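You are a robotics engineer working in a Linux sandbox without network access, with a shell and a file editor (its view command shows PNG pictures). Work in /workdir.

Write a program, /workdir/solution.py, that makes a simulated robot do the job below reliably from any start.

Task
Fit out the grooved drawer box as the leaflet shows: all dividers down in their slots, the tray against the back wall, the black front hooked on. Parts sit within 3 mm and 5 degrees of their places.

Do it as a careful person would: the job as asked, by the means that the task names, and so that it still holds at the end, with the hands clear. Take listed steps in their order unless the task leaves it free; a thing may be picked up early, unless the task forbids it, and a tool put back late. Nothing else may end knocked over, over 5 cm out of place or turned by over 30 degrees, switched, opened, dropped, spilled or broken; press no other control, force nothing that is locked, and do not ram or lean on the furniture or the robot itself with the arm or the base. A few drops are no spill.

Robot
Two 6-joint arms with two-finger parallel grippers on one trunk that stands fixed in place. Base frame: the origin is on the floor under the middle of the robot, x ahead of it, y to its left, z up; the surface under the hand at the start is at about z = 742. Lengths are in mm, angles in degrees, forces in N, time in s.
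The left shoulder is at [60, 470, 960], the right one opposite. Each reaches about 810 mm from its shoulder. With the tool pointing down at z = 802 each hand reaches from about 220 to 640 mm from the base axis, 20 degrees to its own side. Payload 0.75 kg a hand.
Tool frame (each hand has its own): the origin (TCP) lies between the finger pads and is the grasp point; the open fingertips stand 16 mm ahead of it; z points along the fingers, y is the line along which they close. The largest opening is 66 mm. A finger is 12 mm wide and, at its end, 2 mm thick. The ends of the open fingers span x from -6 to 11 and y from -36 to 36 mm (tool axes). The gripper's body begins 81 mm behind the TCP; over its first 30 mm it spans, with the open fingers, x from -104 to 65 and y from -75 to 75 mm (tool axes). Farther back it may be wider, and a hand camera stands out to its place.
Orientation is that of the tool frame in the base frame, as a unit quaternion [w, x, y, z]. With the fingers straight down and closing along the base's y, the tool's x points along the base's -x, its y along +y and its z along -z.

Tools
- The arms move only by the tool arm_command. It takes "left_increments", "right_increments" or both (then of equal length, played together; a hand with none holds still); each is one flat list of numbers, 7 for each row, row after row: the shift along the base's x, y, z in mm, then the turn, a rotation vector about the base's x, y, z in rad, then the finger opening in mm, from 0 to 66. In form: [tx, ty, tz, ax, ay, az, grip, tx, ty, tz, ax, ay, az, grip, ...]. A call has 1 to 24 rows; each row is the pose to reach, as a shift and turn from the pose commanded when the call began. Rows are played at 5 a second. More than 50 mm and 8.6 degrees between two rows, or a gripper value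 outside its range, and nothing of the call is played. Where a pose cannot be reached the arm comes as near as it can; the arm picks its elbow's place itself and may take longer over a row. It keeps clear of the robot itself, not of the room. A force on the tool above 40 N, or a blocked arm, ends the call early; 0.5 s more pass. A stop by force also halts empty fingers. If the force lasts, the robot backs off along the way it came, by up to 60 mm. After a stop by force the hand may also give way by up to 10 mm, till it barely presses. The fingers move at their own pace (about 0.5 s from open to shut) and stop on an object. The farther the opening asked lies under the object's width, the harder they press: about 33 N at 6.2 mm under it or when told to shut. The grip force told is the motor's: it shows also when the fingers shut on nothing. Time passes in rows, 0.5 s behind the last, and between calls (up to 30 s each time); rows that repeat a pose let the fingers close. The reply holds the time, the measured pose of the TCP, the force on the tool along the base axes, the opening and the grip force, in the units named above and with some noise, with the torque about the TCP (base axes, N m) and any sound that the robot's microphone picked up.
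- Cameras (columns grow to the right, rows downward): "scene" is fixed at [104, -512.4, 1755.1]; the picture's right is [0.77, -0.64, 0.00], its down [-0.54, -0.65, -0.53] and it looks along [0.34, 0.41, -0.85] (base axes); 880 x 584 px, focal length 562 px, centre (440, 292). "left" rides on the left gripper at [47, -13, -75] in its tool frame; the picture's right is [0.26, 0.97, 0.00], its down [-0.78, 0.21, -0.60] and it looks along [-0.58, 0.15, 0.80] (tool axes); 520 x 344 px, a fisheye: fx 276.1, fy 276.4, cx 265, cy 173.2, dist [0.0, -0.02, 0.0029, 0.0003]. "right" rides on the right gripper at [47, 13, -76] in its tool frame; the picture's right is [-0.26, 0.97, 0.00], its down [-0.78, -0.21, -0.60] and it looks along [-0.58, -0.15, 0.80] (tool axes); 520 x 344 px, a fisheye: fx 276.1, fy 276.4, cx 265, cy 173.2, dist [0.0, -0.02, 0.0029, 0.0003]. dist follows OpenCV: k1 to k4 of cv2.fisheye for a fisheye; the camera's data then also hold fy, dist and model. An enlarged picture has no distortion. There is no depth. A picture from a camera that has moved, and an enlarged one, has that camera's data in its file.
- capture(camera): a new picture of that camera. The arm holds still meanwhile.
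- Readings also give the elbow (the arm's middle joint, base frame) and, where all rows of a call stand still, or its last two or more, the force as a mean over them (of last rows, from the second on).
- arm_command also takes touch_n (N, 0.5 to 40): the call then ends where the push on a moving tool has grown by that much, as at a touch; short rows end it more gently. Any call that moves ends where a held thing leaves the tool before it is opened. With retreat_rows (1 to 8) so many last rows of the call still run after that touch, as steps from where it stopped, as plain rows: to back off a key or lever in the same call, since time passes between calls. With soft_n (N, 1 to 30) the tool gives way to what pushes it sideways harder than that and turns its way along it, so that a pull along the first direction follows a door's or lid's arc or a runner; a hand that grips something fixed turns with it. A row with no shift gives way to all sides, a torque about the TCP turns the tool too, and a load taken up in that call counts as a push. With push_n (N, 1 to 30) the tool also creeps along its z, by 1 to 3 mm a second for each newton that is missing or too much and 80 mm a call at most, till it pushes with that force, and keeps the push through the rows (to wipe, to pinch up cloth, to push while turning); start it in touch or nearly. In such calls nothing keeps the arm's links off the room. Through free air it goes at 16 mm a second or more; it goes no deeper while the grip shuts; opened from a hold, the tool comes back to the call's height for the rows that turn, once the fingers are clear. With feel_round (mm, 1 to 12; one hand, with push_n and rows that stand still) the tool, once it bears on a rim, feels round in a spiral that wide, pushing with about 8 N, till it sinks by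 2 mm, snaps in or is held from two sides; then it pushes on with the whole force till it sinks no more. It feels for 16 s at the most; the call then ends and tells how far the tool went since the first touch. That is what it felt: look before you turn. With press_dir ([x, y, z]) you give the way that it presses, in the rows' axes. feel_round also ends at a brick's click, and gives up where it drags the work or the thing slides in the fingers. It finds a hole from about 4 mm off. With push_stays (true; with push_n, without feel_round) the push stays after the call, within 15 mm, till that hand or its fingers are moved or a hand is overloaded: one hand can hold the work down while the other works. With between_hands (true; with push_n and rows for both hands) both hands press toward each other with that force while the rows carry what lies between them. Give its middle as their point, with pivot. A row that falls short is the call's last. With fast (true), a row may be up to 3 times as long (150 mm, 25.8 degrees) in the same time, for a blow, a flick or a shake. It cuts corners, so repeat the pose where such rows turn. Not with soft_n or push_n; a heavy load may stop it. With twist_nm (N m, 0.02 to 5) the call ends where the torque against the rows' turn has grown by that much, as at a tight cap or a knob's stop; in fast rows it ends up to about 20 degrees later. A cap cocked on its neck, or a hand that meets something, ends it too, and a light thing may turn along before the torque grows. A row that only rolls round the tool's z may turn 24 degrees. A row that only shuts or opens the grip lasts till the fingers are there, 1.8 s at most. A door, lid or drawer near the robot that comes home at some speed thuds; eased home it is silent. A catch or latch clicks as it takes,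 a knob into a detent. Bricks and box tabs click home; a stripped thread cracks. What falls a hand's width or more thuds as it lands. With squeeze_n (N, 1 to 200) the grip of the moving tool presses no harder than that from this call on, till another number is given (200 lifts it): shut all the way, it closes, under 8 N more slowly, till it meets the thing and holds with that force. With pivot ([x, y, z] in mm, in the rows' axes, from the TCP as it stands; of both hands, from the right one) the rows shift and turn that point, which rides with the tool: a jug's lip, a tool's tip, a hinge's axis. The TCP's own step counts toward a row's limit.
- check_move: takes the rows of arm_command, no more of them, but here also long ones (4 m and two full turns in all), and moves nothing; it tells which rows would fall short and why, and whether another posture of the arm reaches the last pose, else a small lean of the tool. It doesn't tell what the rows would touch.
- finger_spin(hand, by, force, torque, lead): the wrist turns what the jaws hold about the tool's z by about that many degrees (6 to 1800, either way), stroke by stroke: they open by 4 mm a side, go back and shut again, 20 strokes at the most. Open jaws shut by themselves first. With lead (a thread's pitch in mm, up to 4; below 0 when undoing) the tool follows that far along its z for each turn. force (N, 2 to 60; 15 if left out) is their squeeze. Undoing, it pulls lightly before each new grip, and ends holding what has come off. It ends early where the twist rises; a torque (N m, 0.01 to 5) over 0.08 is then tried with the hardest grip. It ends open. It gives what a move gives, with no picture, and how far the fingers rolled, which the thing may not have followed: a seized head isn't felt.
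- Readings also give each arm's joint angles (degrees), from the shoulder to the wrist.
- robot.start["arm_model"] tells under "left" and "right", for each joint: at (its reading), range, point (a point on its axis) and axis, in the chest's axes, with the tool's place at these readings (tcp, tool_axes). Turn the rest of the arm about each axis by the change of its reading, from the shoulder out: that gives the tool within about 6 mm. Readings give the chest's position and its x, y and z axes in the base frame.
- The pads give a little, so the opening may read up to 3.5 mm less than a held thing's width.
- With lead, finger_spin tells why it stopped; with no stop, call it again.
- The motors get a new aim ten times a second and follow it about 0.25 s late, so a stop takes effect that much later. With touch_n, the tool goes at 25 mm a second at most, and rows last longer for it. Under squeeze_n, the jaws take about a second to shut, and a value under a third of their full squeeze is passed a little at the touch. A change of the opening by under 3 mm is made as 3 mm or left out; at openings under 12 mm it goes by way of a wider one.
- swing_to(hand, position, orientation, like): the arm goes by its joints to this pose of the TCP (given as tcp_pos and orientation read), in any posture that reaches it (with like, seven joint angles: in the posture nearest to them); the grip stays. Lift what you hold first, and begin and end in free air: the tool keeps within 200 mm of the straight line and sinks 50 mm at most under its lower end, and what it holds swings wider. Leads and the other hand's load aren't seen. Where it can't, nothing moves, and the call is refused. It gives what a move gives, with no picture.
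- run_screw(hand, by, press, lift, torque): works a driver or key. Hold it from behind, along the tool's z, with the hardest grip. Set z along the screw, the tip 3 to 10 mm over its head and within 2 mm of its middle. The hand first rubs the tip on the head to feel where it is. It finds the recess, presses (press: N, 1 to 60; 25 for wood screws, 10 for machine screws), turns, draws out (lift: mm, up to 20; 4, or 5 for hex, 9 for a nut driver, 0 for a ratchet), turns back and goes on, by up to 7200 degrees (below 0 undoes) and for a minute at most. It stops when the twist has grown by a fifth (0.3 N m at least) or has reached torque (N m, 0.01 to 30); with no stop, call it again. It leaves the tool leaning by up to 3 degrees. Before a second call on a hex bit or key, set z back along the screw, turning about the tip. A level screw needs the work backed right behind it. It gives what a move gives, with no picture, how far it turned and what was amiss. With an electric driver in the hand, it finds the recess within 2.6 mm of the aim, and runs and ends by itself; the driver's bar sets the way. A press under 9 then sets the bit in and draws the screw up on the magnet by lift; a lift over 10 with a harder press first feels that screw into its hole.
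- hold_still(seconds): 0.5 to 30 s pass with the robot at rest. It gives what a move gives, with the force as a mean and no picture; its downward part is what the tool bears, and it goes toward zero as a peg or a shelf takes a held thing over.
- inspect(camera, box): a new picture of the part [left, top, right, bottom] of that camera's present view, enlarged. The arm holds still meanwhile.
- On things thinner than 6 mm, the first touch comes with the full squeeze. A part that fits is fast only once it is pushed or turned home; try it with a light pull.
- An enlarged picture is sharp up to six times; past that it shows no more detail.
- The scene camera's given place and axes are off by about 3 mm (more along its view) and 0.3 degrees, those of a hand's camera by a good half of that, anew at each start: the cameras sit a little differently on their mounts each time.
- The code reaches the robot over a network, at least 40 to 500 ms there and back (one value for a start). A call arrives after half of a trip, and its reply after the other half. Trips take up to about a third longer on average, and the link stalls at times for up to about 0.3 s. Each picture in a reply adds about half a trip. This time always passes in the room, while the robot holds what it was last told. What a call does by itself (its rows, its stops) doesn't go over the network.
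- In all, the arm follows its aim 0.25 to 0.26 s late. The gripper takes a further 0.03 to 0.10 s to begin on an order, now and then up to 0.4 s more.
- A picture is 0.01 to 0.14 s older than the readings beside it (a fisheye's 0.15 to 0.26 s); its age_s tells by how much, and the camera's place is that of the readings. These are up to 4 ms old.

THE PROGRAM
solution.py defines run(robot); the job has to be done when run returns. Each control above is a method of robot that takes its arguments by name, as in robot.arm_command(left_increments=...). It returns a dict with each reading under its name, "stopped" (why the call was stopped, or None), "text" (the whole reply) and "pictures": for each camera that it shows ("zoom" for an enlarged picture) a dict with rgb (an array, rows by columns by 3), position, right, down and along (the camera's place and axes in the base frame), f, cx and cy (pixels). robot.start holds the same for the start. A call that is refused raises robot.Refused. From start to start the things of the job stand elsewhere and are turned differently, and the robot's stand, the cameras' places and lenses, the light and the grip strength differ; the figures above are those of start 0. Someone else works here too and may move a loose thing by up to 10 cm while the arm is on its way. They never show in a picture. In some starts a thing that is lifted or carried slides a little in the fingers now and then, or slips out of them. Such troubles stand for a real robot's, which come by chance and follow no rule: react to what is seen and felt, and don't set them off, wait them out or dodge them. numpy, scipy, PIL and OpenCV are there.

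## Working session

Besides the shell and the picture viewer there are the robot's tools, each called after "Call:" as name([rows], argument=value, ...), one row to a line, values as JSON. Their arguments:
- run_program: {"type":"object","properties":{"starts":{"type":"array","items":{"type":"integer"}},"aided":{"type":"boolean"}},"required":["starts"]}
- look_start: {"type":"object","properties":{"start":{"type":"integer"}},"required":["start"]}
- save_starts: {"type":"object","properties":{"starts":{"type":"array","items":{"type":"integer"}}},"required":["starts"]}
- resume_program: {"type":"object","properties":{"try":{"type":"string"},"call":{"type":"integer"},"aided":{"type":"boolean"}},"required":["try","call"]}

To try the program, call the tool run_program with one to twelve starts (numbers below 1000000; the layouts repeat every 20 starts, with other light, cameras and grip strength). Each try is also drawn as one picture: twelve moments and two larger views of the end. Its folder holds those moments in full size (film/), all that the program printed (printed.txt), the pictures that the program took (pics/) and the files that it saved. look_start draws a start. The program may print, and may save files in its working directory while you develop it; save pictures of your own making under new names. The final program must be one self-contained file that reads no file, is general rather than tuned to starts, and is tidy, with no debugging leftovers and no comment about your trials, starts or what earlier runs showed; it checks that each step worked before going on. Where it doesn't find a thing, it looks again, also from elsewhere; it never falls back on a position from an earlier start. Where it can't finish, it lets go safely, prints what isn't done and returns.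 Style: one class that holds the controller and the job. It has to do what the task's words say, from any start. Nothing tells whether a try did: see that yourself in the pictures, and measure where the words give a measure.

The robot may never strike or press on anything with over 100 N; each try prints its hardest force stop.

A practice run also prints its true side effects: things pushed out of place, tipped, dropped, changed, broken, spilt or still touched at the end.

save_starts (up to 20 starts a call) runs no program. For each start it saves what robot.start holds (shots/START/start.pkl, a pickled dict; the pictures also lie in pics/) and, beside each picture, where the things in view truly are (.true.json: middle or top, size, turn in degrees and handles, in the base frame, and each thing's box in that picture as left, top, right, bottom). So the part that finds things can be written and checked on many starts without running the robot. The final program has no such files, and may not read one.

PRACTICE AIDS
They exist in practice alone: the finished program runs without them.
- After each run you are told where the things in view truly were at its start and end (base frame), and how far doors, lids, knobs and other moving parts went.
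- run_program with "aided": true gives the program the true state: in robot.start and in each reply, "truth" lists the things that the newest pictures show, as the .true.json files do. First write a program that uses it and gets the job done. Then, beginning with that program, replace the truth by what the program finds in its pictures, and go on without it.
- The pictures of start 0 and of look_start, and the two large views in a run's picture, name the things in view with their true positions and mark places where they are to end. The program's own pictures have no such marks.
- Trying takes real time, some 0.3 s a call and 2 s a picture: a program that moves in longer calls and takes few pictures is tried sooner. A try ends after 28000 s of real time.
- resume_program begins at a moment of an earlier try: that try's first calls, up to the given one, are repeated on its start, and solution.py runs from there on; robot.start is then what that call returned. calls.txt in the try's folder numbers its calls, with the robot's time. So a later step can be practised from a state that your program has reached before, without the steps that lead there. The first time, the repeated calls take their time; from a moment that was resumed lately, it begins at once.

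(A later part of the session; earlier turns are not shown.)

```bash
cd /workdir/work; cat src/1_geometry.py src/2_things.py
```

```text
"""Fits out the grooved drawer box: dividers, tray, tray dividers and the hook-on front.

The parts are found by fitting their edges in enlarged pictures. One Kalman filter holds the
places of all things, the errors of the cameras and the errors of the arms' readings.
Lengths are in mm, angles in rad, poses are 4 x 4 matrices.
"""
from contextlib import suppress
from itertools import pairwise, product
from types import SimpleNamespace as Record

import cv2
import numpy as np
from scipy.linalg import block_diag
from scipy.sparse import coo_matrix
from scipy.sparse.csgraph import dijkstra
from scipy.spatial.transform import Rotation

DEG = np.pi / 180


# ---------------------------------------------------------------- poses and solids

def shift(x=0.0, y=0.0, z=0.0):
    M = np.eye(4)
    M[:3, 3] = x, y, z
    return M


def turn(axis, angle):
    """Turn about the axis 0, 1 or 2; an array of angles gives an array of poses."""
    M = np.tile(np.eye(4), np.shape(angle) + (1, 1))
    a, b = (axis + 1) % 3, (axis + 2) % 3
    M[..., a, a] = M[..., b, b] = np.cos(angle)
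    M[..., b, a] = np.sin(angle)
    M[..., a, b] = -np.sin(angle)
    return M


def pose(rotation, position):
    M = shift(*position)
    M[:3, :3] = rotation
    return M


def inverse(M):
    return pose(M[:3, :3].T, -M[:3, :3].T @ M[:3, 3])


def carry(M, points):
    return points @ np.swapaxes(M[..., :3, :3], -1, -2) + M[..., None, :3, 3]


def motion(twist, about=(0.0, 0.0, 0.0)):
    """The move that shifts a point by twist[:3] and turns about it by twist[3:]."""
    R = Rotation.from_rotvec(twist[3:]).as_matrix()
    return pose(R, about - R @ about + twist[:3])


def difference(A, B):
    """Shift and rotation vector that take pose B to pose A."""
    return np.r_[A[:3, 3] - B[:3, 3], Rotation.from_matrix(A[:3, :3] @ B[:3, :3].T).as_rotvec()]


def between(A, B, share):
    return motion(difference(B, A) * share, A[:3, 3]) @ A


def adjoint(M):
    A = np.zeros((6, 6))
    A[:3, :3] = A[3:, 3:] = M[:3, :3]
    A[:3, 3:] = np.cross(M[:3, 3], M[:3, :3].T).T
    return A


def spread(x, y, z, about_x, about_y, about_z):
    """Covariance of a pose, from deviations in mm and degrees."""
    return np.diag(np.square([x, y, z, about_x * DEG, about_y * DEG, about_z * DEG]))


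def unit(v):
    return v / (np.linalg.norm(v, axis=-1, keepdims=True) + 1e-12)


def cuboids(rows):
    return np.array(rows, float).reshape(-1, 3, 2)


def corners(solids):
    return np.array([c for solid in solids for c in product(*solid)])


def blocks(solids, M, grow=0.0):
    """Cuboids at a pose, each as the 3 x 5 array [rotation into it | offset | half size]."""
    out = np.zeros((len(solids), 3, 5))
    out[:, :, :4] = inverse(M)[:3]
    out[:, :, 3] -= solids.mean(2)
    out[:, :, 4] = np.diff(solids)[..., 0] / 2 + grow
    return out


def within(points, solid):
    flat = points @ solid[:, :, :3].reshape(-1, 3).T
    return flat.reshape(points.shape[:-1] + (len(solid), 3)) + solid[:, :, 3]


def gap(points, solid):
    """Distance from each point to the nearest block, negative inside."""
    d = np.abs(within(points, solid)) - solid[:, :, 4]
    return (np.linalg.norm(np.maximum(d, 0), axis=-1) + np.minimum(d.max(-1), 0)).min(-1)


def hidden(eye, points, solid):
    p = within(points, solid)
    way = within(eye, solid) - p + 1e-9
    a, b = (-solid[:, :, 4] - p) / way, (solid[:, :, 4] - p) / way
    enter, leave = np.minimum(a, b).max(-1), np.maximum(a, b).min(-1)
    return ((leave > enter) & (leave > 0) & (enter < 1)).any(-1)


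def relief(solid):
    """The height of the blocks over the table, in cells of 2 mm."""
    heights = np.full((800, 500), TABLE, np.float32)
    tops = [(corners([np.c_[-block[:, 4], block[:, 4]]]) - block[:, 3]) @ block[:, :3] for block in solid]
    for points in sorted(tops, key=lambda points: points[:, 2].max()):
        hull = cv2.convexHull(np.int32(np.stack(cells_of(points)[::-1], -1)))
        cv2.fillConvexPoly(heights, hull, max(TABLE, float(points[:, 2].max())))
    return heights


def cells_of(points):
    x, y = np.moveaxis(np.rint(points[..., :2] / 2).astype(int), -1, 0)
    return np.clip(y + 400, 0, 799), np.clip(x, 0, 499)


def shape(solids, cuts=(), colour=None, creases=(1,), shortest=5.0, bevel=0.4, bulk=(), tip=None, **more):
    """A body of cuboids less cuts, with sample points along its edges.

    creases tells which edges count, by the quarters of space that are filled around them, and
    bevel how blunt they are; bulk takes up room but has no straight edges; tip is one of the two
    points that go in first, if these are not the lower corners.
    """
    solids, cuts = cuboids(solids), cuboids(cuts)
    ticks = [np.unique(np.concatenate([solids, cuts])[:, a]) for a in range(3)]
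    cells = np.stack(np.meshgrid(*[(t[1:] + t[:-1]) / 2 for t in ticks], indexing="ij"), -1)
    inside = [((cells[..., None, :] > s[:, :, 0]) & (cells[..., None, :] < s[:, :, 1]))
              .all(-1).any(-1) for s in (solids, cuts)]
    filled = np.pad(inside[0] & ~inside[1], 1).astype(int)
    samples = [np.zeros((0, 8))]
    for a, b, c in (0, 1, 2), (1, 0, 2), (2, 0, 1):
        f = filled.transpose(a, b, c)
        crease = np.isin(f[:, 1:, 1:] + f[:, :-1, 1:] + f[:, 1:, :-1] + f[:, :-1, :-1], creases)
        for j, k in zip(*np.nonzero(crease.any(0))):
            for low, high in ticks[a][np.nonzero(np.diff(crease[:, j, k]))[0]].reshape(-1, 2):
                if high - low < shortest:
                    continue
                count = max(1, round((high - low - 4) / 8))
                pitch = (high - low - 4) / count
                rows = np.zeros((count, 8))
                rows[:, a] = low + 2 + (np.arange(count) + 0.5) * pitch
                rows[:, b], rows[:, c], rows[:, 3 + a] = ticks[b][j], ticks[c][k], pitch / 2
                rows[:, 6:] = 1 / np.sqrt(count), bevel
                samples.append(rows)
    tips = np.multiply(tip or (solids[:, 0].max(), 0, 0), [[-1, 1, 1], [1, 1, 1]])
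    return Record(solids=np.concatenate([solids, cuboids(bulk)]), edges=np.concatenate(samples),
                  colour=colour, height=solids[:, 2].max(), tips=tips, **more)


def carry_edges(M, edges):
    """Edge samples are rows of point, half the stretch of edge it stands for, weight and bevel."""
    return np.c_[carry(M, edges[:, :3]), edges[:, 3:6] @ M[:3, :3].T, edges[:, 6:]]


# ---------------------------------------------------------------- the things of the job

TABLE, MAT = 740.0, 742.0
TABLE_TOP = cuboids([0, 1500, -1500, 1500, 700, TABLE])
SEARCH_GRID = np.array(list(product(range(260, 741, 20), range(-680, 681, 20), [TABLE + 25])))
LANE = 110 / 3
HALF_TURN = turn(2, np.pi)
UP = np.array([0, 0, 1.0])
STRADDLE, LET_GO = 27, 14

# Mean and deviation of log brightness, log red/green and log green/blue, against the table's.
COLOURS = {"yellow": ([0.35, 0.06, 0.35], [0.35, 0.07, 0.12]),
           "brown": ([-0.2, 0.08, -0.08], [0.35, 0.06, 0.07]),
           "cream": ([0.8, -0.07, -0.03], [0.3, 0.08, 0.11]),
           "black": ([-0.85, -0.15, -0.32], [0.6, 0.07, 0.09])}


def slot(middle, width=7.0):
    return middle - width / 2, middle + width / 2


def holds(spots, depth, easy, thickness=6.0, side=0.0, way=UP):
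    """Where the fingertips may take a part: along it, below its top and off its middle plane.

    easy is the distance from the middle at which its weight begins to twist it in the fingers,
    and way is the side from which they come.
    """
    return Record(spots=spots, depth=depth, easy=easy, thickness=thickness, side=side, way=way,
                  opening=min(thickness + STRADDLE, 66))


BOX = shape([[-172, 172, -122, 122, 0, 8], [-172, -160, -122, 122, 0, 85],
             [160, 172, -122, 122, 0, 85], [-172, 172, -122, -110, 0, 85],
             [-172, 172, 110, 122, 0, 85]],
            [[-165, 165, *slot(y), 8, 85] for y in (-LANE, LANE)]
            + [[*slot(x), 0, 115, 8, 85] for x in (-96, 32, 96)]
            + [[*slot(x), -115, 0, 8, 85] for x in (-32, 32, 96)]
            + [[-172, -160, *slot(y, 22), 81, 85] for y in (-75, 75)],
            "yellow", creases=(1, 3), shortest=7.5, sided=True, holds=holds([], 20, 0, 12))
LONG = shape([[-164, 164, -3, 3, 0, 42]], [[*slot(x), -3, 3, 21, 42] for x in (-96, -32, 32, 96)],
             "brown", shortest=7.5, sided=False, entry=77, snug=68,
             holds=holds([-76, -64, -52, -12, 0, 12, 52, 64, 76], 19, 70))
CROSS = shape([[-114, 114, -3, 3, 0, 42]], [[*slot(x), -3, 3, 0, 21] for x in (-LANE, LANE)],
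              "cream", sided=False, entry=77, snug=68,
              holds=holds(range(-84, 85, 7), 19, 80))
SHORT = shape([[-73.5, 73.5, -3, 3, 0, 42]], [[*slot(-3.7), -3, 3, 0, 21]],
              "cream", sided=True, entry=77, snug=17,
              holds=holds(range(-49, 50, 7), 19, 70))
TRAY = shape([[-108.5, 108.5, -55, 55, 0, 4], [-108.5, 108.5, -55, -47, 0, 30],
              [-108.5, 108.5, 47, 55, 0, 30], [-108.5, -101.5, -55, 55, 0, 30],
              [101.5, 108.5, -55, 55, 0, 30]], [[*slot(x), -51, 51, 4, 30] for x in (-35, 35)],
             "brown", creases=(1, 3), shortest=7.5, sided=False, entry=35, snug=-np.inf,
             holds=holds([-16, -8, 0, 8, 16], 20, 30, 8, -51))
SMALL = shape([[-50.5, 50.5, -3, 3, 0, 26]], [], "cream", sided=False, entry=26, snug=18,
              holds=holds(range(-21, 22, 7), 14, 40))
FRONT = shape([[-135, 135, -8.3, 8.3, 0, 115]]
              + [[*slot(x, 20.4), *rest] for x in (-75, 75)
                 for rest in ([8.3, 10.3, 82, 101.5], [8.3, 25.5, 79, 82], [22.5, 25.5, 64, 82])],
              [], "black", bevel=0.8, bulk=[-14, 14, -29, -8, 43, 71], tip=(75, 22.5, 64),
              sided=True, entry=19, snug=-np.inf, holds=holds([-16, -8, 0, 8, 16], 22, 14, 18))
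RACK = shape([[-68, -46, -125, 125, 0, 22], [46, 68, -125, 125, 0, 22]], creases=(), sided=False)
STAND = shape([[-34, -20, -42, 42, 0, 15], [20, 34, -42, 42, 0, 15]], creases=(), sided=False)
REST = shape([[-130, 130, -30, 30, 0, 8], [-130, -108, -30, 30, 0, 28],
              [108, 130, -30, 30, 0, 28]], creases=(), sided=False)

HOLDERS = {"divider rack": RACK, "front holder": REST, "small holder": STAND}

# In the leaflet's order: shape, holder, place in the holder, what it goes into, its seat there.
ACROSS = turn(2, np.pi / 2)
PARTS = {name: Record(shape=form, holder=holder, stored=stored, host=host, seat=seat)
         for name, form, holder, stored, host, seat in [
    ("long divider 1", LONG, "divider rack", shift(0, -105, 8), "box", shift(0, -LANE, 8)),
    ("long divider 2", LONG, "divider rack", shift(0, -63, 8), "box", shift(0, LANE, 8)),
    ("cross divider 1", CROSS, "divider rack", shift(0, -21, 8), "box", shift(96, 0, 8) @ ACROSS),
    ("cross divider 2", CROSS, "divider rack", shift(0, 21, 8), "box", shift(32, 0, 8) @ ACROSS),
    ("short divider 1", SHORT, "divider rack", shift(0, 63, 8), "box",
     shift(-32, -40.4, 8) @ ACROSS.T),
    ("short divider 2", SHORT, "divider rack", shift(0, 105, 8), "box",
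     shift(-96, 40.4, 8) @ ACROSS),
    ("tray", TRAY, None, None, "box", shift(105, 0, 50) @ ACROSS.T),
    ("tray divider 1", SMALL, "small holder", shift(0, 22, 8), "tray", shift(-35, 0, 4) @ ACROSS),
    ("tray divider 2", SMALL, "small holder", shift(0, -22, 8), "tray", shift(35, 0, 4) @ ACROSS),
    ("front", FRONT, "front holder", shift(0, 0, 8), "box", shift(-181.6, 0, 2) @ ACROSS.T)]}


# ---------------------------------------------------------------- the arms

HANDS = "left", "right"
SHOULDER = {"left": np.array([60.0, 470, 960]), "right": np.array([60.0, -470, 960])}
ELBOW, FOREARM, WRIST = np.array([59.55, 0, 300]), 300.0, 199.8
FINGERTIP = shift(z=16)
DOWN = turn(1, np.pi)
REACH = 596.0
LOWEST = np.array([-165, -95, 5, -120, 12, -168]) * DEG
HIGHEST = np.array([165, 68, 170, 120, 123, 168]) * DEG
# How far each joint hangs off its command, and how far friction lets it trail to either side.
SAG = np.array([0, 1.1, 0.45, 0, 0, 0]) * DEG
FRICTION = np.array([0.17, 0.75, 0.38, 0.25, 0.25, 0.25]) * DEG
LEAST_STEP = np.array([0.06, 0.08, 0.07, 0.12, 0.1, 0.12]) * DEG

MOUNTING = cuboids([[-250, 180, -600, 600, 790, 835], [-20, 160, 370, 570, 835, 990],
                    [-20, 160, -570, -370, 835, 990], [-260, -160, -50, 50, 835, 1700]])
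UPPER_ARM = cuboids([[-25, 25, -45, 45, -20, 70], [-18, 18, -18, 18, 70, 250],
                     [-25, 90, -50, 50, 240, 330]])
LOWER_ARM = cuboids([[-25, 25, -50, 50, -25, 70], [-18, 18, -18, 18, 70, 150],
                     [-28, 28, -42, 42, 150, 322]])
GRIPPER = cuboids([[-34, 34, -36, 36, -210, -133], [-44, 16, -25, 25, -135, -99],
                   [-118, -40, -24, 24, -138, -92], [-24, 24, -76, 76, -103, -72]])
LENS = cuboids([20, 62, -26, 26, -94, -68])


def links(hand, q):
    """The poses behind each of the six joints."""
    steps = (shift(*SHOULDER[hand]) @ turn(2, q[0]), turn(1, q[1]), shift(*ELBOW) @ turn(1, q[2]),
             shift(z=FOREARM) @ turn(2, q[3]), turn(1, q[4]), turn(2, q[5]))
    out = [steps[0]]
    for step in steps[1:]:
        out.append(out[-1] @ step)
    return out


def forward(hand, q):
    return links(hand, q)[-1] @ shift(z=WRIST)


def wrist_of(M):
    return M[..., :3, 3] - WRIST * M[..., :3, 2]


def joints(hand, M):
    """Joint angles for tool poses; out of reach, the arm is stretched toward them."""
    w = wrist_of(M) - SHOULDER[hand]
    upper = np.linalg.norm(ELBOW)
    d = np.clip(np.linalg.norm(w, axis=-1), 20, upper + FOREARM - 1)
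    kink = np.arctan2(ELBOW[0], ELBOW[2])
    waist = np.arctan2(w[..., 1], w[..., 0])
    lean = (np.arctan2(np.hypot(w[..., 0], w[..., 1]), w[..., 2]) - kink
            - np.arccos((upper ** 2 + d ** 2 - FOREARM ** 2) / (2 * upper * d)))
    bend = kink + np.arccos((d ** 2 - upper ** 2 - FOREARM ** 2) / (2 * upper * FOREARM))
    W = turn(1, -lean - bend) @ turn(2, -waist) @ M
    return np.stack([waist, lean, bend, np.arctan2(W[..., 1, 2], W[..., 0, 2]),
                     np.arccos(np.clip(W[..., 2, 2], -1, 1)),
                     np.arctan2(W[..., 2, 1], -W[..., 2, 0])], -1)


def row_share(A, B):
    """The step between two tool poses, in the longest steps that a row may take."""
    step = difference(B, A)
    return max(np.linalg.norm(step[:3]) / 47, np.linalg.norm(step[3:]) / 0.142)


def stretch_cost(distance):
    """Grows as the wrist comes near the end of its reach."""
    return np.where(distance < REACH, (np.maximum(distance - 555, 0) / 25) ** 2, np.inf)


def crowding(room):
    """Grows as a gap gets narrow."""
    return np.where(room > 2.5, (np.maximum(8 - room, 0) / 5) ** 2, np.inf)


def finger_size(back):
    """Half width, inner face and outer face of a finger, so far behind its tip."""
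    return min(6 + 0.33 * back, 29), 0.09 * back, min(2 + 0.38 * back, 28)


def finger_solids(opening):
    rows = []
    for near, far in (0, 14), (14, 28), (28, 46), (46, 88):
        half, _, outer = finger_size(far)
        rows += [[-half, half, *sorted(side * (opening / 2 + np.array([0.09 * near, outer]))),
                  16 - far, 16 - near] for side in (1, -1)]
    return cuboids(rows)


def hand_points(opening):
    points = []
    for back in 0, 6, 12, 18, 25, 32, 40, 52, 66:
        half, inner, outer = finger_size(back)
        points += [[x, side * (opening / 2 + y), 16 - back]
                   for x, y, side in product((-half, half), (inner, outer), (1, -1))]
    return np.concatenate([points, corners(GRIPPER), corners(LENS)])


def other_hand(hand):
    return HANDS[hand == "left"]


def raised(hand, tool, lift, reach):
    """The tool pose lifted, and drawn toward the shoulder till the wrist is within that reach."""
    w = wrist_of(tool) + [0, 0, lift] - SHOULDER[hand]
    out = np.hypot(w[0], w[1])
    share = min(1.0, np.sqrt(max(reach ** 2 - w[2] ** 2, 250 ** 2)) / out) if lift else 1.0
    return shift(*w[:2] * (share - 1), lift) @ tool


def workable(hand, tools):
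    """Cost of tool poses for an arm; infinite beyond its reach or its joints' range."""
    q = joints(hand, tools)
    cost = stretch_cost(np.linalg.norm(wrist_of(tools) - SHOULDER[hand], axis=-1))
    return np.where(((q > LOWEST) & (q < HIGHEST)).all(-1), cost, np.inf)


def grips(spots, side, height, tilts):
    """Tool poses that pinch an upright wall from above, leaning along it; with spot and lean."""
    rows = np.array(list(product(spots, np.multiply(tilts, DEG), (0, np.pi))))
    tools = turn(1, rows[:, 1]) @ DOWN @ turn(2, rows[:, 2]) @ inverse(FINGERTIP)
    tools[:, :3, 3] += rows[:, :1] * [1, 0, 0] + [0, side, height]
    return tools, rows[:, 0], rows[:, 1]


def pinches(form, slants=(0,)):
    """Every way to pinch a part: by its faces from any edge, or by its edges from either face.

    Each is a hold with its tool poses and their costs; slants roll the hand out of true.
    """
    hold, middle, end = form.holds, form.height / 2, form.solids[:, 0].max()
    kinds = [(turn(2, a), hold.spots, middle, hold.depth, hold.thickness) for a in (0, np.pi)[:1 + bool(hold.side)]]
    if not hold.side:
        kinds += [(turn(0, np.pi), hold.spots, middle, hold.depth, hold.thickness)]
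        kinds += [(turn(1, a * DEG), [0], end, 25, hold.thickness) for a in (90, -90)]
    if not hold.side and form.height < 50:
        kinds += [(turn(0, a * DEG), hold.spots, 3, depth, form.height) for a in (90, -90) for depth in (5, 12)]
    found = []
    for (facing, spots, top, depth, thickness), slant in product(kinds, slants):
        if not slant or thickness == hold.thickness:
            tools, _, lean = grips(spots, 0, -depth / 2, range(-40, 41, 20))
            place = shift(z=middle) @ facing @ shift(0, hold.side, top - depth / 2)
            slanted = place @ turn(0, slant * DEG)
            pinch = holds(spots, depth, hold.easy, thickness, way=slanted[:3, 2])
            pinch.grips, pinch.true = slanted @ tools, place @ tools
            reach = np.abs((pinch.true @ FINGERTIP)[:, 0, 3])
            pinch.costs = (reach / hold.easy) ** 2 + (lean / (35 * DEG)) ** 2 + (slant / 25) ** 2 + 4 / depth
            found.append(pinch)
    return found


def end_regions(form):
    """The corners of the spaces round a part's ends that are looked at closely; one if it is short."""
    (_, end), across, (_, top) = np.c_[corners(form.solids).min(0), corners(form.solids).max(0)]
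    spans = [(-end - 20, 80 - end), (end - 80, end + 20)] if end > 80 else [(-end - 20, end + 20)]
    return [corners([[span, across + [-15, 15], (-20, top)]]) for span in spans]


def seat_in_box(name):
    plan = PARTS[name]
    return plan.seat if plan.host == "box" else PARTS[plan.host].seat @ plan.seat


def fitted_before(name):
    """The box and the parts that go in before this one, as blocks in the box's frame."""
    earlier = list(PARTS)[:list(PARTS).index(name)]
    return np.concatenate([blocks(BOX.solids, np.eye(4))]
                          + [blocks(PARTS[part].shape.solids, seat_in_box(part)) for part in earlier])


def seat_room(name, tools):
    """For grips on a part, the room that the fingers have in its seat; none unless they come from above."""
    points = hand_points(PARTS[name].shape.holds.thickness + LET_GO)
    room = gap(carry(seat_in_box(name) @ tools, points), fitted_before(name)).min(1)
    return np.where((tools[:, 2, 2] < -0.45) & (np.abs(tools[:, 1, 1]) > 0.95), room, -99)


def ring(x_range, y_range):
    """Points all round a level rectangle."""
    points = np.array(list(product(*(np.linspace(*r, int(np.ptp(r) / 12) + 2) for r in (x_range, y_range)), [0])))
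    return points[np.isin(points[:, 0], x_range) | np.isin(points[:, 1], y_range)]
```

```bash
cd /workdir/work; cat src/3_pictures.py src/4_state.py
```

```text
# ---------------------------------------------------------------- pictures

def camera_pose(picture):
    axes = np.array([picture["right"], picture["down"], picture["along"]]).T
    return pose(Rotation.from_matrix(axes).as_matrix(), picture["position"])


def lens_pixels(lens, local):
    """Pixels in a camera's own, unenlarged picture of points in its frame."""
    side = np.hypot(local[:, 0], local[:, 1]) + 1e-9
    angle = np.arctan2(side, local[:, 2])
    if lens.get("dist") is None:
        radius = np.tan(np.minimum(angle, 1.4))
    else:
        radius = angle * np.polyval([*lens["dist"][::-1], 1], np.minimum(angle, 1.3) ** 2)
    return local[:, :2] * (lens["f"] * radius / side)[:, None] + [lens["cx"], lens["cy"]]


def in_frame(lens, local):
    u = lens_pixels(lens, local)
    return ((u > 2) & (u < np.array(lens["rgb"].shape[1::-1]) - 2)).all(-1)


def make_view(camera, picture, M):
    rgb = picture["rgb"]
    image = cv2.GaussianBlur(np.log(rgb.astype(np.float32) + 25), (0, 0), 0.9)
    angle, strength = gradients(image, 0.8)
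    grain = np.median(strength)
    low = max(0.01, 2.2 * grain) * 1e4
    ridge = cv2.Canny((strength * np.cos(angle) * 1e4).astype(np.int16),
                      (strength * np.sin(angle) * 1e4).astype(np.int16),
                      low, 1.8 * low, L2gradient=True) > 0
    distance = [cv2.distanceTransform(
        np.uint8(~ridge | (np.abs(np.sin(angle - k * np.pi / 12)) > 0.26)), cv2.DIST_L2, 3)
        for k in range(12)]
    return Record(camera=camera, pose=M, rgb=rgb, image=image, distance=np.stack(distance),
                  faint=max(0.012, 2 * grain), f=picture["f"], size=np.array(rgb.shape[1::-1]),
                  centre=np.array([picture["cx"], picture["cy"]]) - 0.5)


def gradients(image, blur):
    gx, gy = (cv2.Sobel(image, cv2.CV_32F, *order) / 8 for order in ((1, 0), (0, 1)))
    xx, yy, xy = (cv2.GaussianBlur(a.sum(-1), (0, 0), blur) for a in (gx * gx, gy * gy, gx * gy))
    return np.arctan2(2 * xy, xx - yy) / 2, np.sqrt(np.hypot(xx - yy, 2 * xy))


def pixels(view, points):
    local = (points - view.pose[:3, 3]) @ view.pose[:3, :3]
    return local[..., :2] / np.maximum(local[..., 2:], 1) * view.f + view.centre


def in_picture(view, u, border=0):
    return ((u >= border) & (u <= view.size - 1 - border)).all(-1)


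def edge_slopes(eye, edges, about):
    """How far a twist about a point moves each edge sample across its line of sight."""
    normal = unit(np.cross(edges[:, 3:6], edges[:, :3] - eye))
    return np.c_[normal, np.cross(edges[:, :3] - about, normal)]


def edge_pixels(view, edges):
    """Pixel, half stretch, normal and pixels per mm of each edge sample."""
    points, stretch = edges[:, :3], edges[:, 3:6]
    u = pixels(view, points)
    along = pixels(view, points + stretch) - u
    normal = unit(along[:, ::-1] * [-1, 1])
    across = pixels(view, points + edge_slopes(view.pose[:3, 3], edges, 0)[:, :3]) - u
    scale = (across * normal).sum(1)
    return u, along, normal * np.sign(scale)[:, None], np.abs(scale) + 1e-6


def edge_offsets(view, edges, slack):
    """For each sample the offset in mm of the best edge near it, its worth, and the tolerance."""
    u, along, normal, scale = edge_pixels(view, edges)
    tolerance = np.maximum(1.0, edges[:, 7] * scale)
    reach = int(2.5 * slack * np.median(tolerance)) + 3
    steps = np.arange(-reach, reach + 1)
    grid = (u[:, None, None] + steps[:, None, None] * normal[:, None, None]
            + np.linspace(-0.85, 0.85, 7)[:, None] * along[:, None, None]).astype(np.float32)
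    profile = cv2.remap(view.image, grid.reshape(len(u), -1, 2), None, cv2.INTER_LINEAR,
                        borderMode=cv2.BORDER_REPLICATE).reshape(len(u), -1, 7, 3).mean(2)
    slope = np.linalg.norm(profile[:, 2:] - profile[:, :-2], axis=-1) / 2
    a, b, c = slope[:, :-2], slope[:, 1:-1], slope[:, 2:]
    peak = (b > a) & (b >= c)
    offset = steps[2:-2] + peak * 0.5 * (a - c) / np.minimum(a - 2 * b + c, -1e-9)
    worth = (peak * b ** 2 / (b ** 2 + view.faint ** 2)
             / (1 + (offset / (slack * tolerance[:, None])) ** 2) ** 2)
    best = np.arange(len(u)), worth.argmax(1)
    return offset[best] / scale, worth[best], tolerance / scale


def rough_fit(sights, about, prior, rng):
    """Random search, coarse to fine, for the twist that lays the samples on the pictures' edges.

    Each sight is a view with the edge samples that it should show.
    """
    root = 1.2 * np.linalg.cholesky(prior + 1e-12 * np.eye(6))
    probes, slopes = [], []
    for view, edges in sights:
        some = edges[rng.permutation(len(edges))[:220 // len(sights)]]
        _, _, normal, scale = edge_pixels(view, some)
        finest = max(1.2, np.median(some[:, 7] * scale))
        slopes.append(edge_slopes(view.pose[:3, 3], some, about) @ root * scale[:, None] / finest)
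        probes.append(Record(view=view, arms=np.float32(some[:, :3] - about), finest=finest,
                             way=np.rint(np.arctan2(*normal.T[::-1]) / (np.pi / 12)).astype(int) % 12,
                             share=some[:, 6] * len(edges) / len(some)))
    slopes, share = np.concatenate(slopes), np.concatenate([probe.share for probe in probes])
    power, axes = np.linalg.eigh(slopes.T @ slopes / len(slopes))
    swing = np.sqrt(np.maximum(power, 1e-9))
    if swing[-1] < 0.7:
        return np.zeros(6)

    def distances(z):
        twist = z @ root.T
        turns, out = Rotation.from_rotvec(twist[:, 3:]).as_matrix(), []
        for probe in probes:
            view, to_camera = probe.view, inverse(probe.view.pose)
            local = (probe.arms @ np.float32(to_camera[:3, :3] @ turns).swapaxes(1, 2)
                     + np.float32(carry(to_camera, about + twist[:, :3]))[:, None])
            u = np.rint(local[..., :2] / np.maximum(local[..., 2:], 1) * view.f + view.centre)
            x, y = np.clip(u, 0, view.size - 1).astype(int).transpose(2, 0, 1)
            out.append(np.where(in_picture(view, u), view.distance[probe.way, y, x], 99) / probe.finest)
        return np.concatenate(out, 1)

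    def ranking(tolerance):
        return np.argsort(0.004 * (z * z).sum(1) - 1 / (1 + (d / tolerance) ** 2) @ share / share.sum())

    coarsest = max(1.5, 0.25 * np.cbrt(np.maximum(swing[-3:], 0.8).prod()))
    large = coarsest > 2
    z = rng.normal(size=(3000 if large else 600, 6))
    z[0] = 0
    d = distances(z)
    for k, tolerance in enumerate(np.geomspace(coarsest, 1, 14 if large else 7)):
        keep = ranking(tolerance)[:max(8, int(60 * 0.82 ** k))]
        z, d = z[keep], d[keep]
        steps = rng.normal(size=(250, 6)) * rng.uniform(0.2, 1, (250, 1))
        fresh = z[rng.integers(len(z), size=250)] + steps * np.minimum(0.5, tolerance / swing) @ axes.T
        z, d = np.concatenate([z, fresh]), np.concatenate([d, distances(fresh)])
    return root @ z[ranking(1)[0]]


def fine_fit(sights, about, prior, twist):
    """Refines a twist; gives it with the information that each view holds and a score."""
    pull = np.linalg.inv(prior + 1e-12 * np.eye(6))
    for slack in 2.0, 1.4, 1.0, 1.0, 1.0:
        information, push, worths = [], -pull @ twist, []
        for view, edges in sights:
            moved = carry_edges(motion(twist, about), edges)
            offset, worth, tolerance = edge_offsets(view, moved, slack)
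            slopes = edge_slopes(view.pose[:3, 3], moved, about + twist[:3])
            weighted = slopes.T * worth * edges[:, 6] / (0.7 * tolerance) ** 2
            information.append(weighted @ slopes)
            push += weighted @ offset
            worths.append(np.c_[worth, edges[:, 6]])
        step = np.linalg.solve(sum(information) + pull, push)
        turned = Rotation.from_rotvec(step[3:]) * Rotation.from_rotvec(twist[3:])
        twist = np.r_[twist[:3] + step[:3], turned.as_rotvec()]
    worth, weight = np.concatenate(worths).T
    return Record(twist=twist, views=[view for view, _ in sights], information=information,
                  surprise=twist @ pull @ twist, count=len(worth), score=np.average(worth, weights=weight))


def likeliest(views, form, poses, rng):
    """Breeds from many poses of a shape the one whose edges lie best on those of the pictures."""
    edges, middle = form.edges[::1 + len(form.edges) // 100], shift(z=form.height / 2)
    length = form.solids[:, 0].max()
    for k, tolerance in enumerate(np.geomspace(5, 1, 10)):
        if k:
            steps = (rng.normal(size=(400, 6)) * rng.random((400, 1)) * tolerance
                     * [3, 1, 1, 3 / form.height, 1 / length, 1 / length])
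            poses = np.concatenate([poses, poses[rng.integers(len(poses), size=400)] @ middle
                                    @ np.array([motion(step) for step in steps]) @ inverse(middle)])
        scores = np.zeros(len(poses))
        for view in views:
            u = pixels(view, carry(poses, edges[:, :3]))
            along = pixels(view, carry(poses, edges[:, :3] + edges[:, 3:6])) - u
            way = np.rint(np.arctan2(along[..., 0], -along[..., 1]) / (np.pi / 12)).astype(int) % 12
            x, y = np.moveaxis(np.clip(np.rint(u), 0, view.size - 1).astype(int), -1, 0)
            scale = view.f / np.linalg.norm(poses[0, :3, 3] - view.pose[:3, 3])
            scores += in_picture(view, u) / (1 + (view.distance[way, y, x] / (tolerance * scale)) ** 2) @ edges[:, 6]
        poses = poses[np.argsort(-scores)[:int(100 * 0.75 ** k)]]
    return poses[0]


def plan_view(view, height, low, high, pitch):
    """The picture as seen from straight above, on the level plane at that height."""
    x, y = np.meshgrid(np.arange(low[0], high[0], pitch), np.arange(low[1], high[1], pitch))
    points = np.stack([x, y, np.full_like(x, height)], -1)
    u = pixels(view, points).astype(np.float32)
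    blur = 0.4 * pitch * view.f / np.linalg.norm(points.mean((0, 1)) - view.pose[:3, 3])
    rgb = cv2.GaussianBlur(view.rgb.astype(np.float32), (0, 0), blur)
    return points, cv2.remap(rgb, u, None, cv2.INTER_LINEAR, borderMode=cv2.BORDER_REPLICATE)


def tones(rgb):
    r, g, b = np.moveaxis(np.log(rgb + 8), -1, 0)
    return np.stack([g, r - g, g - b], -1)


def largest(mask):
    """The largest connected patch of a mask, without its fringe."""
    count, labels, stats, _ = cv2.connectedComponentsWithStats(cv2.erode(np.uint8(mask), np.ones((2, 2))))
    return labels == (1 + stats[1:, cv2.CC_STAT_AREA].argmax() if count > 1 else -1)


def sightings(view, pieces, base, low, high, shown):
    """The likeliest level places of a set of (shape, pose), by the edges and colour of its top.

    shown tells for a grid of points which of them the picture shows.
    """
    pitch = 2.5
    outline = np.concatenate([carry(M, corners(form.solids)) for form, M in pieces])
    top, radius = outline[:, 2].max(), int(np.hypot(*outline[:, :2].T).max() / pitch) + 3
    points, rgb = plan_view(view, base + top, np.subtract(low, radius * pitch),
                            np.add(high, radius * pitch), pitch)
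    angle, strength = gradients(np.log(rgb + 25), 1.0)
    strength = strength / (strength + 0.04)
    colours = sorted({form.colour for form, _ in pieces})
    tone = tones(rgb) - view.table
    layers = [strength * np.cos(2 * angle), strength * np.sin(2 * angle)]
    for mean, deviation in (COLOURS[colour] for colour in colours):
        layers.append(np.exp(-0.5 * (((tone - mean) / deviation) ** 2).sum(-1)))
    layers = np.float32(np.dstack(layers) * shown(points)[..., None])
    scores, yaws = [], np.arange(0, 360, 3) * DEG
    for yaw in yaws:
        pattern = np.zeros((len(colours) + 2, 2 * radius + 1, 2 * radius + 1), np.float32)
        count = 0
        for form, M in pieces:
            edges = carry_edges(turn(2, yaw) @ M, form.edges)
            edges = edges[edges[:, 2] > top - 2]
            x, y = np.rint(edges[:, :2].T / pitch + radius).astype(int)
            twice = 2 * np.arctan2(edges[:, 3], -edges[:, 4])
            np.add.at(pattern, (0, y, x), np.cos(twice))
            np.add.at(pattern, (1, y, x), np.sin(twice))
            count += len(edges)
            for solid in form.solids:
                face = carry(turn(2, yaw) @ M, corners([solid]))
                if face[:, 2].max() > top - 0.5:
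                    hull = cv2.convexHull(np.int32(np.rint(face[:, :2] / pitch + radius)))
                    cv2.fillConvexPoly(pattern[2 + colours.index(form.colour)], hull, 1)
        pattern[:2] *= 1.5 / count
        pattern[2:] /= pattern[2:].sum()
        scores.append(cv2.matchTemplate(layers, np.dstack(pattern), cv2.TM_CCORR))
    best, way = np.max(scores, 0), np.argmax(scores, 0)
    found = []
    for _ in range(3):
        row, column = np.unravel_index(best.argmax(), best.shape)
        place = shift(*points[row + radius, column + radius, :2], base)
        found.append((best[row, column], place @ turn(2, yaws[way[row, column]])))
        cv2.circle(best, (int(column), int(row)), 8, -1, -1)
    return found


# ---------------------------------------------------------------- the controller and the job

ARM_SLACK = spread(0.9, 0.9, 0.9, 0.25, 0.25, 0.25)
JOINT_ERRORS = np.diag(np.square([0.8, 0.8, 1.0, 2.5, 2.5, 2.5]) * DEG ** 2)
STANDING = spread(8, 8, 0.4, 0.15, 0.15, 3)
NUDGED = spread(1.5, 1.5, 0.1, 0.03, 0.03, 0.4)
MOVED = spread(45, 45, 0, 0, 0, 12)
PLAY = spread(1.5, 0.6, 0.2, 0.7, 0.1, 0.3)
CARRIED = spread(0.1, 0.05, 0.1, 0.05, 0.1, 0.05)
TOUCHED = spread(0.3, 0.15, 1.0, 0.4, 2.5, 0.2)
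SLID = spread(7, 0.5, 7, 1.5, 12, 0.5)
ALONG = spread(8, 0.5, 0.3, 2, 0.3, 0.3)
FALLEN = spread(8, 2, 2, 8, 2, 2)
GRIPPED = spread(2.5, 1.5, 2.5, 2.5, 2.5, 1)
SLOT_LIMITS = (-1.2, -0.7, -0.6), (1.2, 0.7, np.inf)
NOT_FOUND = shift(z=-1000)
WORTH_A_MOVE = 1.5
MAT_ROOM = 130.0  # how far the box may come toward the robot with its middle still on the mat
POOR_FIT, SURE_FIT = 0.4, 0.55


class DrawerFitter:
    """Looks, plans and moves. A RuntimeError from any step means that the job cannot go on."""

    def __init__(self, robot):
        self.robot = robot
        self.rng = np.random.default_rng(0)
        self.frames, self.cov = {}, np.zeros((0, 0))
        self.arms, self.lenses = {}, {}
        self.done = []
        self.nearest = None
        self.misses, self.fallen = 0, False
        self.fixtures = blocks(np.concatenate([TABLE_TOP, MOUNTING]), np.eye(4))
        pictures = robot.start["pictures"]
        self.lenses["scene"] = pictures["scene"]
        self.add("scene", None, camera_pose(pictures["scene"]), spread(4, 4, 7, 0.35, 0.35, 0.35))
        for hand in HANDS:
            tool = self.read_tool(robot.start, hand)
            mount = inverse(tool) @ camera_pose(pictures[hand])
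            self.arms[hand] = Record(q=joints(hand, tool), command=tool, adrift=True, onward=None,
                                     posture=robot.start[hand + "_joint angles"], grip=66.0,
                                     opening=66.0, sag=SAG.copy(), friction=FRICTION.copy())
            self.lenses[hand + " camera"] = pictures[hand]
            self.add(hand + " base", None, np.eye(4), spread(2, 2, 2, 0.08, 0.08, 0.1))
            self.add(hand + " joints", hand + " base", np.zeros(6), JOINT_ERRORS)
            self.add(hand, hand + " joints", np.eye(4), ARM_SLACK)
            self.add(hand + " camera", hand, mount, spread(2, 2, 2, 0.25, 0.25, 0.25))
        for name, form in {"box": BOX, "tray": TRAY, **HOLDERS}.items():
            self.add(name, None, NOT_FOUND, STANDING, form)
        for name, plan in PARTS.items():
            if plan.holder:
                self.add(name, plan.holder, plan.stored, PLAY, plan.shape)
            self.frames[name].origin = plan.holder, self.frames[name].local

    # ------------------------------------------------------------ what is known

    def add(self, name, parent, local, doubt, form=None):
        """Enters a frame with its pose in its parent's, or forgets what was known of it."""
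        if name not in self.frames:
            self.frames[name] = Record(at=slice(len(self.cov), len(self.cov) + 6), shape=form, side=0.0)
            self.cov = block_diag(self.cov, doubt)
        frame = self.frames[name]
        frame.parent, frame.local = parent, local
        self.cov[frame.at] = self.cov[:, frame.at] = 0
        self.cov[frame.at, frame.at] = doubt

    def locate(self, name):
        """The pose of a frame, and the twist that each unknown gives it."""
        if name is None:
            return np.eye(4), np.zeros((6, len(self.cov)))
        frame = self.frames[name]
        M, J = self.locate(frame.parent)
        if frame.local.ndim == 2:
            M = M @ frame.local
            J[:, frame.at] = adjoint(M)
            return M, J
        hand = name.split()[0]
        chain = [M @ link for link in links(hand, self.arms[hand].q + frame.local)]
        J[:, frame.at] = np.transpose([adjoint(link)[:, 3 + axis]
                                       for link, axis in zip(chain, (2, 1, 1, 2, 1, 2))])
        return chain[-1] @ shift(z=WRIST), J

    def where(self, name):
        return self.locate(name)[0]

    def correct(self, change):
        for frame in self.frames.values():
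            step = change[frame.at]
            frame.local = frame.local @ motion(step) if frame.local.ndim == 2 else frame.local + step

    def transform(self, name, rows):
        """Replaces a frame's unknowns by these combinations of all unknowns."""
        A = np.eye(len(self.cov))
        A[self.frames[name].at] = rows
        self.cov = A @ self.cov @ A.T

    def attach(self, name, parent, turned=np.eye(4)):
        """From now on the thing goes with another parent; its axes may be turned as well."""
        (M, J), (P, K) = self.locate(name), self.locate(parent)
        M = M @ turned
        self.transform(name, adjoint(inverse(M)) @ (J - K))
        self.frames[name].parent, self.frames[name].local = parent, inverse(P) @ M

    def turn_round(self, name):
        self.attach(name, self.frames[name].parent, HALF_TURN)
        self.frames[name].side *= -1

    def about_grip(self, name, doubt):
        """The doubt of a held thing is given at the fingertips, that of any other at its own foot."""
        frame = self.frames[name]
        if frame.parent not in HANDS:
            return doubt
        A = adjoint(inverse(frame.local) @ FINGERTIP)
        return A @ doubt @ A.T

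    def loosen(self, name, doubt):
        at = self.frames[name].at
        self.cov[at, at] += self.about_grip(name, doubt)

    def things(self, without=()):
        return [name for name, frame in self.frames.items() if frame.shape and name not in without]

    def held(self, hand):
        return next((name for name in self.things() if self.frames[name].parent == hand), None)

    def members(self, name):
        """A holder is seen by the parts that stand in it."""
        if name in HOLDERS:
            return [part for part in self.things() if self.frames[part].parent == name]
        return [name]

    def outline(self, names):
        return np.concatenate([carry(self.where(part), corners(self.frames[part].shape.solids))
                               for name in names for part in self.members(name)])

    def solids(self, names, grow=0.0):
        return np.concatenate([np.zeros((0, 3, 5))] + [
            blocks(self.frames[name].shape.solids, self.where(name), grow) for name in names])

    def arm_solids(self, hand, tool=None, grow=0.0, lens=True):
        tool = self.where(hand) if tool is None else tool
        chain = links(hand, joints(hand, tool))
        fingers = finger_solids(self.arms[hand].opening)
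        return np.concatenate([blocks(UPPER_ARM, chain[1], grow), blocks(LOWER_ARM, chain[2], grow),
                               blocks(GRIPPER, tool, grow), blocks(LENS[:int(lens)], tool, grow),
                               blocks(fingers, tool, grow / 2)])

    def surroundings(self, without):
        return np.concatenate([self.fixtures, self.solids(self.things(without))])

    def obstacles(self, hand):
        return np.concatenate([self.surroundings([self.held(hand)]), self.arm_solids(other_hand(hand), grow=15)])

    def clearance(self, hand, tools, solid, opening=None):
        """For each tool pose, the least gap from the arm and its load to these blocks."""
        points = hand_points(self.arms[hand].opening if opening is None else opening)
        load = self.held(hand)
        if load:
            frame = self.frames[load]
            points = np.concatenate([points, carry(frame.local, frame.shape.edges[::3, :3])])
        q = joints(hand, tools)
        forearm = (shift(*SHOULDER[hand]) @ turn(2, q[:, 0]) @ turn(1, q[:, 1]) @ shift(*ELBOW)
                   @ turn(1, q[:, 2]))
        points = np.concatenate([carry(tools, points), carry(forearm, corners(LOWER_ARM))], 1)
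        return np.array([gap(row, solid).min() for row in points])
```

```bash
cd /workdir/work; cat src/5_motion.py; cat chk2.py
```

```text
    # ------------------------------------------------------------ moving

    @staticmethod
    def read_tool(reply, hand):
        w, x, y, z = reply[hand + "_orientation"]
        return pose(Rotation.from_quat([x, y, z, w]).as_matrix(), reply[hand + "_tcp_pos"])

    def note(self, reply):
        """Takes in a reply's readings; tells whether the call ran to its end.

        The farther a hand went, the less its local error holds.
        """
        for hand, arm in self.arms.items():
            tool = self.read_tool(reply, hand)
            step = difference(tool, forward(hand, arm.q))
            arm.q, arm.opening = joints(hand, tool), reply[hand + "_opening"]
            arm.posture = reply[hand + "_joint angles"]
            keep = np.exp(-0.005 - np.linalg.norm(step[:3]) / 250 - np.linalg.norm(step[3:]) / 0.8)
            frame = self.frames[hand]
            frame.local = between(np.eye(4), frame.local, keep)
            self.transform(hand, keep * np.eye(len(self.cov))[frame.at])
            self.loosen(hand, (1 - keep ** 2) * ARM_SLACK)
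        return not reply["stopped"] and "out of reach" not in reply["text"]

    def rest(self, seconds=0.5):
        self.note(self.robot.hold_still(seconds=seconds))
        self.check_loads()

    def check_loads(self):
        """Fingers that have shut on a part have lost it: that interrupts the step at hand."""
        for hand, arm in self.arms.items():
            name = self.held(hand)
            if name and arm.opening < 2:
                self.attach(name, None)
                raise InterruptedError(hand)

    def anchor(self, hand):
        """After a stop the commanded pose is unknown: sets it anew, where the hand is."""
        arm = self.arms[hand]
        arm.command = forward(hand, arm.q - arm.sag)
        x, y, z, w = Rotation.from_matrix(arm.command[:3, :3]).as_quat().tolist()
        try:
            arm.adrift = not self.note(self.robot.swing_to(
                hand=hand, position=arm.command[:3, 3].tolist(), orientation=[w, x, y, z], like=arm.posture))
        except self.robot.Refused:
            pass

    def play(self, rows):
        """Sends rows of commanded joint angles, equally many for each hand; False if stopped."""
        stops = [[self.arms[hand].command, *(forward(hand, q) for q in path)] for hand, path in rows.items()]
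        poses = []
        for now, then in pairwise(zip(*stops)):
            count = 1 + int(max(row_share(a, b) for a, b in zip(now, then)))
            poses += [[between(a, b, k / count) for a, b in zip(now, then)] for k in range(1, count + 1)]
        for first in range(0, len(poses), 24):
            paths = dict(zip(rows, zip(*poses[first:first + 24])))
            ran = self.note(self.robot.arm_command(**{hand + "_increments": [
                float(v) for M in path for v in (*difference(M, self.arms[hand].command), self.arms[hand].grip)]
                for hand, path in paths.items()}))
            for hand, path in paths.items():
                arm = self.arms[hand]
                arm.command = path[-1]
                if not ran:
                    arm.command, arm.adrift, arm.onward = forward(hand, arm.q - arm.sag), True, None
            if not ran:
                self.rest()
                return False
            self.check_loads()
        return True

    def aim(self, hand, tools):
        """The joint readings at which the tool truly has these poses."""
        base, offsets, slack = (self.frames[hand + part].local for part in (" base", " joints", ""))
        return joints(hand, inverse(base) @ tools @ inverse(slack)) - offsets

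    def follow(self, paths, learn=True, pause=True):
        """Goes through joint readings, leading each joint by its friction while it has to move.

        Without a pause, the joints stay under their lead, and the next path goes on from this one.
        """
        rows, ways = {}, {}
        for hand, path in paths.items():
            arm = self.arms[hand]
            if arm.adrift:
                self.anchor(hand)
            way, idle, rows[hand] = np.zeros(6), np.zeros(6), []
            last = arm.q if arm.onward is None else arm.onward
            for q in [*path, path[-1], path[-1]][:len(path) + 2 * pause]:
                moved = np.abs(q - last) > LEAST_STEP
                way, last = np.where(moved, np.sign(q - last), way), np.where(moved, q, last)
                idle = (idle + 1) * ~moved
                rows[hand].append(q - arm.sag + way * arm.friction * (idle < 3))
            rows[hand].append(path[-1] - arm.sag if pause else rows[hand][-1])
            ways[hand], arm.onward = way, None if pause else path[-1]
        if not self.play(rows):
            return False
        for hand, way in ways.items() if learn else ():
            arm = self.arms[hand]
            short = (paths[hand][-1] - arm.q) * np.abs(way)
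            usual = np.clip(short, -0.35 * DEG, 0.35 * DEG)
            arm.sag = np.clip(arm.sag - 0.2 * usual - 0.8 * (short - usual),
                              SAG - 2 * FRICTION, SAG + 2.5 * FRICTION)
            least = 0.75 * FRICTION + 0.25 * np.maximum(arm.sag - SAG, 0) * (SAG > 0)
            arm.friction = np.clip(arm.friction + 0.15 * usual * way, least, 2 * FRICTION)
        return True

    def glide(self, hand, goal, pace=8.0, learn=True):
        """Moves the tool straight to a pose, by so many mm a row."""
        start = self.where(hand)
        way = difference(goal, start)
        count = int(max(np.linalg.norm(way[:3]), 200 * np.linalg.norm(way[3:])) / pace) + 1
        tools = np.array([between(start, goal, k / count) for k in range(1, count + 1)])
        return self.follow({hand: self.aim(hand, tools)}, learn)

    def settle(self, hand, goal, tolerance, points=FINGERTIP[None, :3, 3], tries=5):
        """Corrects in free air until points of the tool are that near their places, sideways."""
        for _ in range(tries):
            miss = np.abs(carry(self.where(hand), points) - carry(goal, points))
            if np.hypot(miss[:, 0], miss[:, 1]).max() < tolerance and miss[:, 2].max() < 2 * tolerance:
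                return True
            self.glide(hand, goal)
        return False

    def jaws(self, hand, opening):
        arm = self.arms[hand]
        if abs(arm.grip - opening) >= 3:
            arm.grip = float(opening)
            self.play({hand: [joints(hand, arm.command)] * 3})
        return arm.opening

    def route(self, hand, goal):
        """The joint path to a pose that is short and keeps clear, and its least gap on the way."""
        start, solid, routes = self.where(hand), self.obstacles(hand), []
        for lift, reach in [(0, 600), *product((40, 80, 130, 200), (590, 520, 440))]:
            stops = [start, raised(hand, start, lift, reach), raised(hand, goal, lift, reach), goal]
            stops = self.aim(hand, np.array(stops))
            stops[1:3] = np.clip(stops[1:3], np.minimum(LOWEST + 0.03, stops[::3]), np.maximum(HIGHEST - 0.03, stops[::3]))
            path = [stops[0]]
            for a, b in zip(stops, stops[1:]):
                count = int(np.abs((b - a) * [18, 18, 12, 9, 9, 9]).sum() * 0.9) + 1
                path += [a + (b - a) * k / count for k in range(1, count + 1)]
            tools = np.array([self.frames[hand + " base"].local
                              @ forward(hand, q + self.frames[hand + " joints"].local) for q in path])
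            gaps = self.clearance(hand, tools, solid)
            ends = np.minimum(*(np.linalg.norm(tools[:, :3, 3] - end[:3, 3], axis=1) * 0.5 + edge
                                for end, edge in ((start, gaps[0]), (goal, gaps[-1]))))
            lack = np.maximum(np.minimum(ends, 35) - gaps, 0).max()
            routes.append((len(path) + 3 * lack, lack, path[1:]))
            if lack == 0 and not lift:
                break
        return min(routes, key=lambda option: option[0])[1:]

    def travel(self, hand, goal, make_way=True):
        """Takes the hand through free air to a pose; an empty other hand makes way."""
        other = other_hand(hand)
        for _ in range(3):
            path = self.route(hand, goal)[1]
            gaps = self.clearance(hand, np.array([forward(hand, q) for q in path]), self.arm_solids(other))
            if make_way and self.arms[other].grip > 0 and min(gaps[-1], gaps.min() + max(43 - gaps[0], 0)) < 40:
                self.travel(other, self.parking(other), make_way=False)
                path = self.route(hand, goal)[1]
            if self.follow({hand: path}, learn=False):
                if np.abs(self.arms[hand].q - path[-1]).max() < 4 * DEG:
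                    return True
                self.arms[hand].adrift = True
        return False

    def parking(self, hand):
        """A pose off the table in which the arm hides the least from the scene camera."""
        out = np.sign(SHOULDER[hand][1])
        table = np.array(list(product(range(300, 701, 50), range(-600, 601, 60), [780.0])))
        options = []
        for waist, lean in product((-75, -45, 25, 55, 85), (-25, 10)):
            tool = forward(hand, np.array([out * waist, lean, 100 - lean, 0, 80, 0]) * DEG)
            tool = shift(z=1020 - tool[2, 3]) @ tool
            shade = hidden(self.where("scene")[:3, 3], table, self.arm_solids(hand, tool, 15)).sum()
            options.append((shade + (8 if waist < 0 else 0) + abs(waist - 40) / 30, tool))
        return min(options, key=lambda option: option[0])[1]

    def park(self, hand):
        self.travel(hand, self.parking(hand))

"""true offsets of the parts in the box frame; the box's yaw is refined from the parts"""
import sys,tape,re,numpy as np
from main import *
np.set_printoptions(precision=1,suppress=True,linewidth=200)
TN={'long':'long divider','cross':'cross divider','short':'short divider','tray':'top tray','tray d':'tray divider','front':'hook-on drawer front'}
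for tag in sys.argv[1:]:
    run=tape.rundir(tag); calls=tape.pickles(run+'/calls.pkl'); last={}
    for name,kw,r in calls[-40:]:
        if isinstance(r,dict):
            now={}
            for t in r.get('truth') or []: now.setdefault(t['name'],[]).append(t)
                if len(v)>=len(last.get(k,[])): last[k]=v
    if 'grooved drawer box' not in last: continue
    b=last['grooved drawer box'][0]
    if tag==sys.argv[1]: print(b, last['top tray'])
    B=shift(*b['centre'][:2],742)@turn(2,b['yaw']*DEG); out=[]
    for n,p in PARTS.items():
        k=TN['tray d' if n.startswith('tray d') else n.split()[0]]
        c=corners(p.shape.solids); c=carry(B@seat_in_box(n),(c.min(0)+c.max(0))[None]/2)[0]
        e=min([np.array(t['centre'])-c for t in last.get(k,[])],key=np.linalg.norm,default=np.zeros(3)*np.nan)
        out.append(e@B[:3,:3])
    print(tag,*out[2:3],*out[6:])
```

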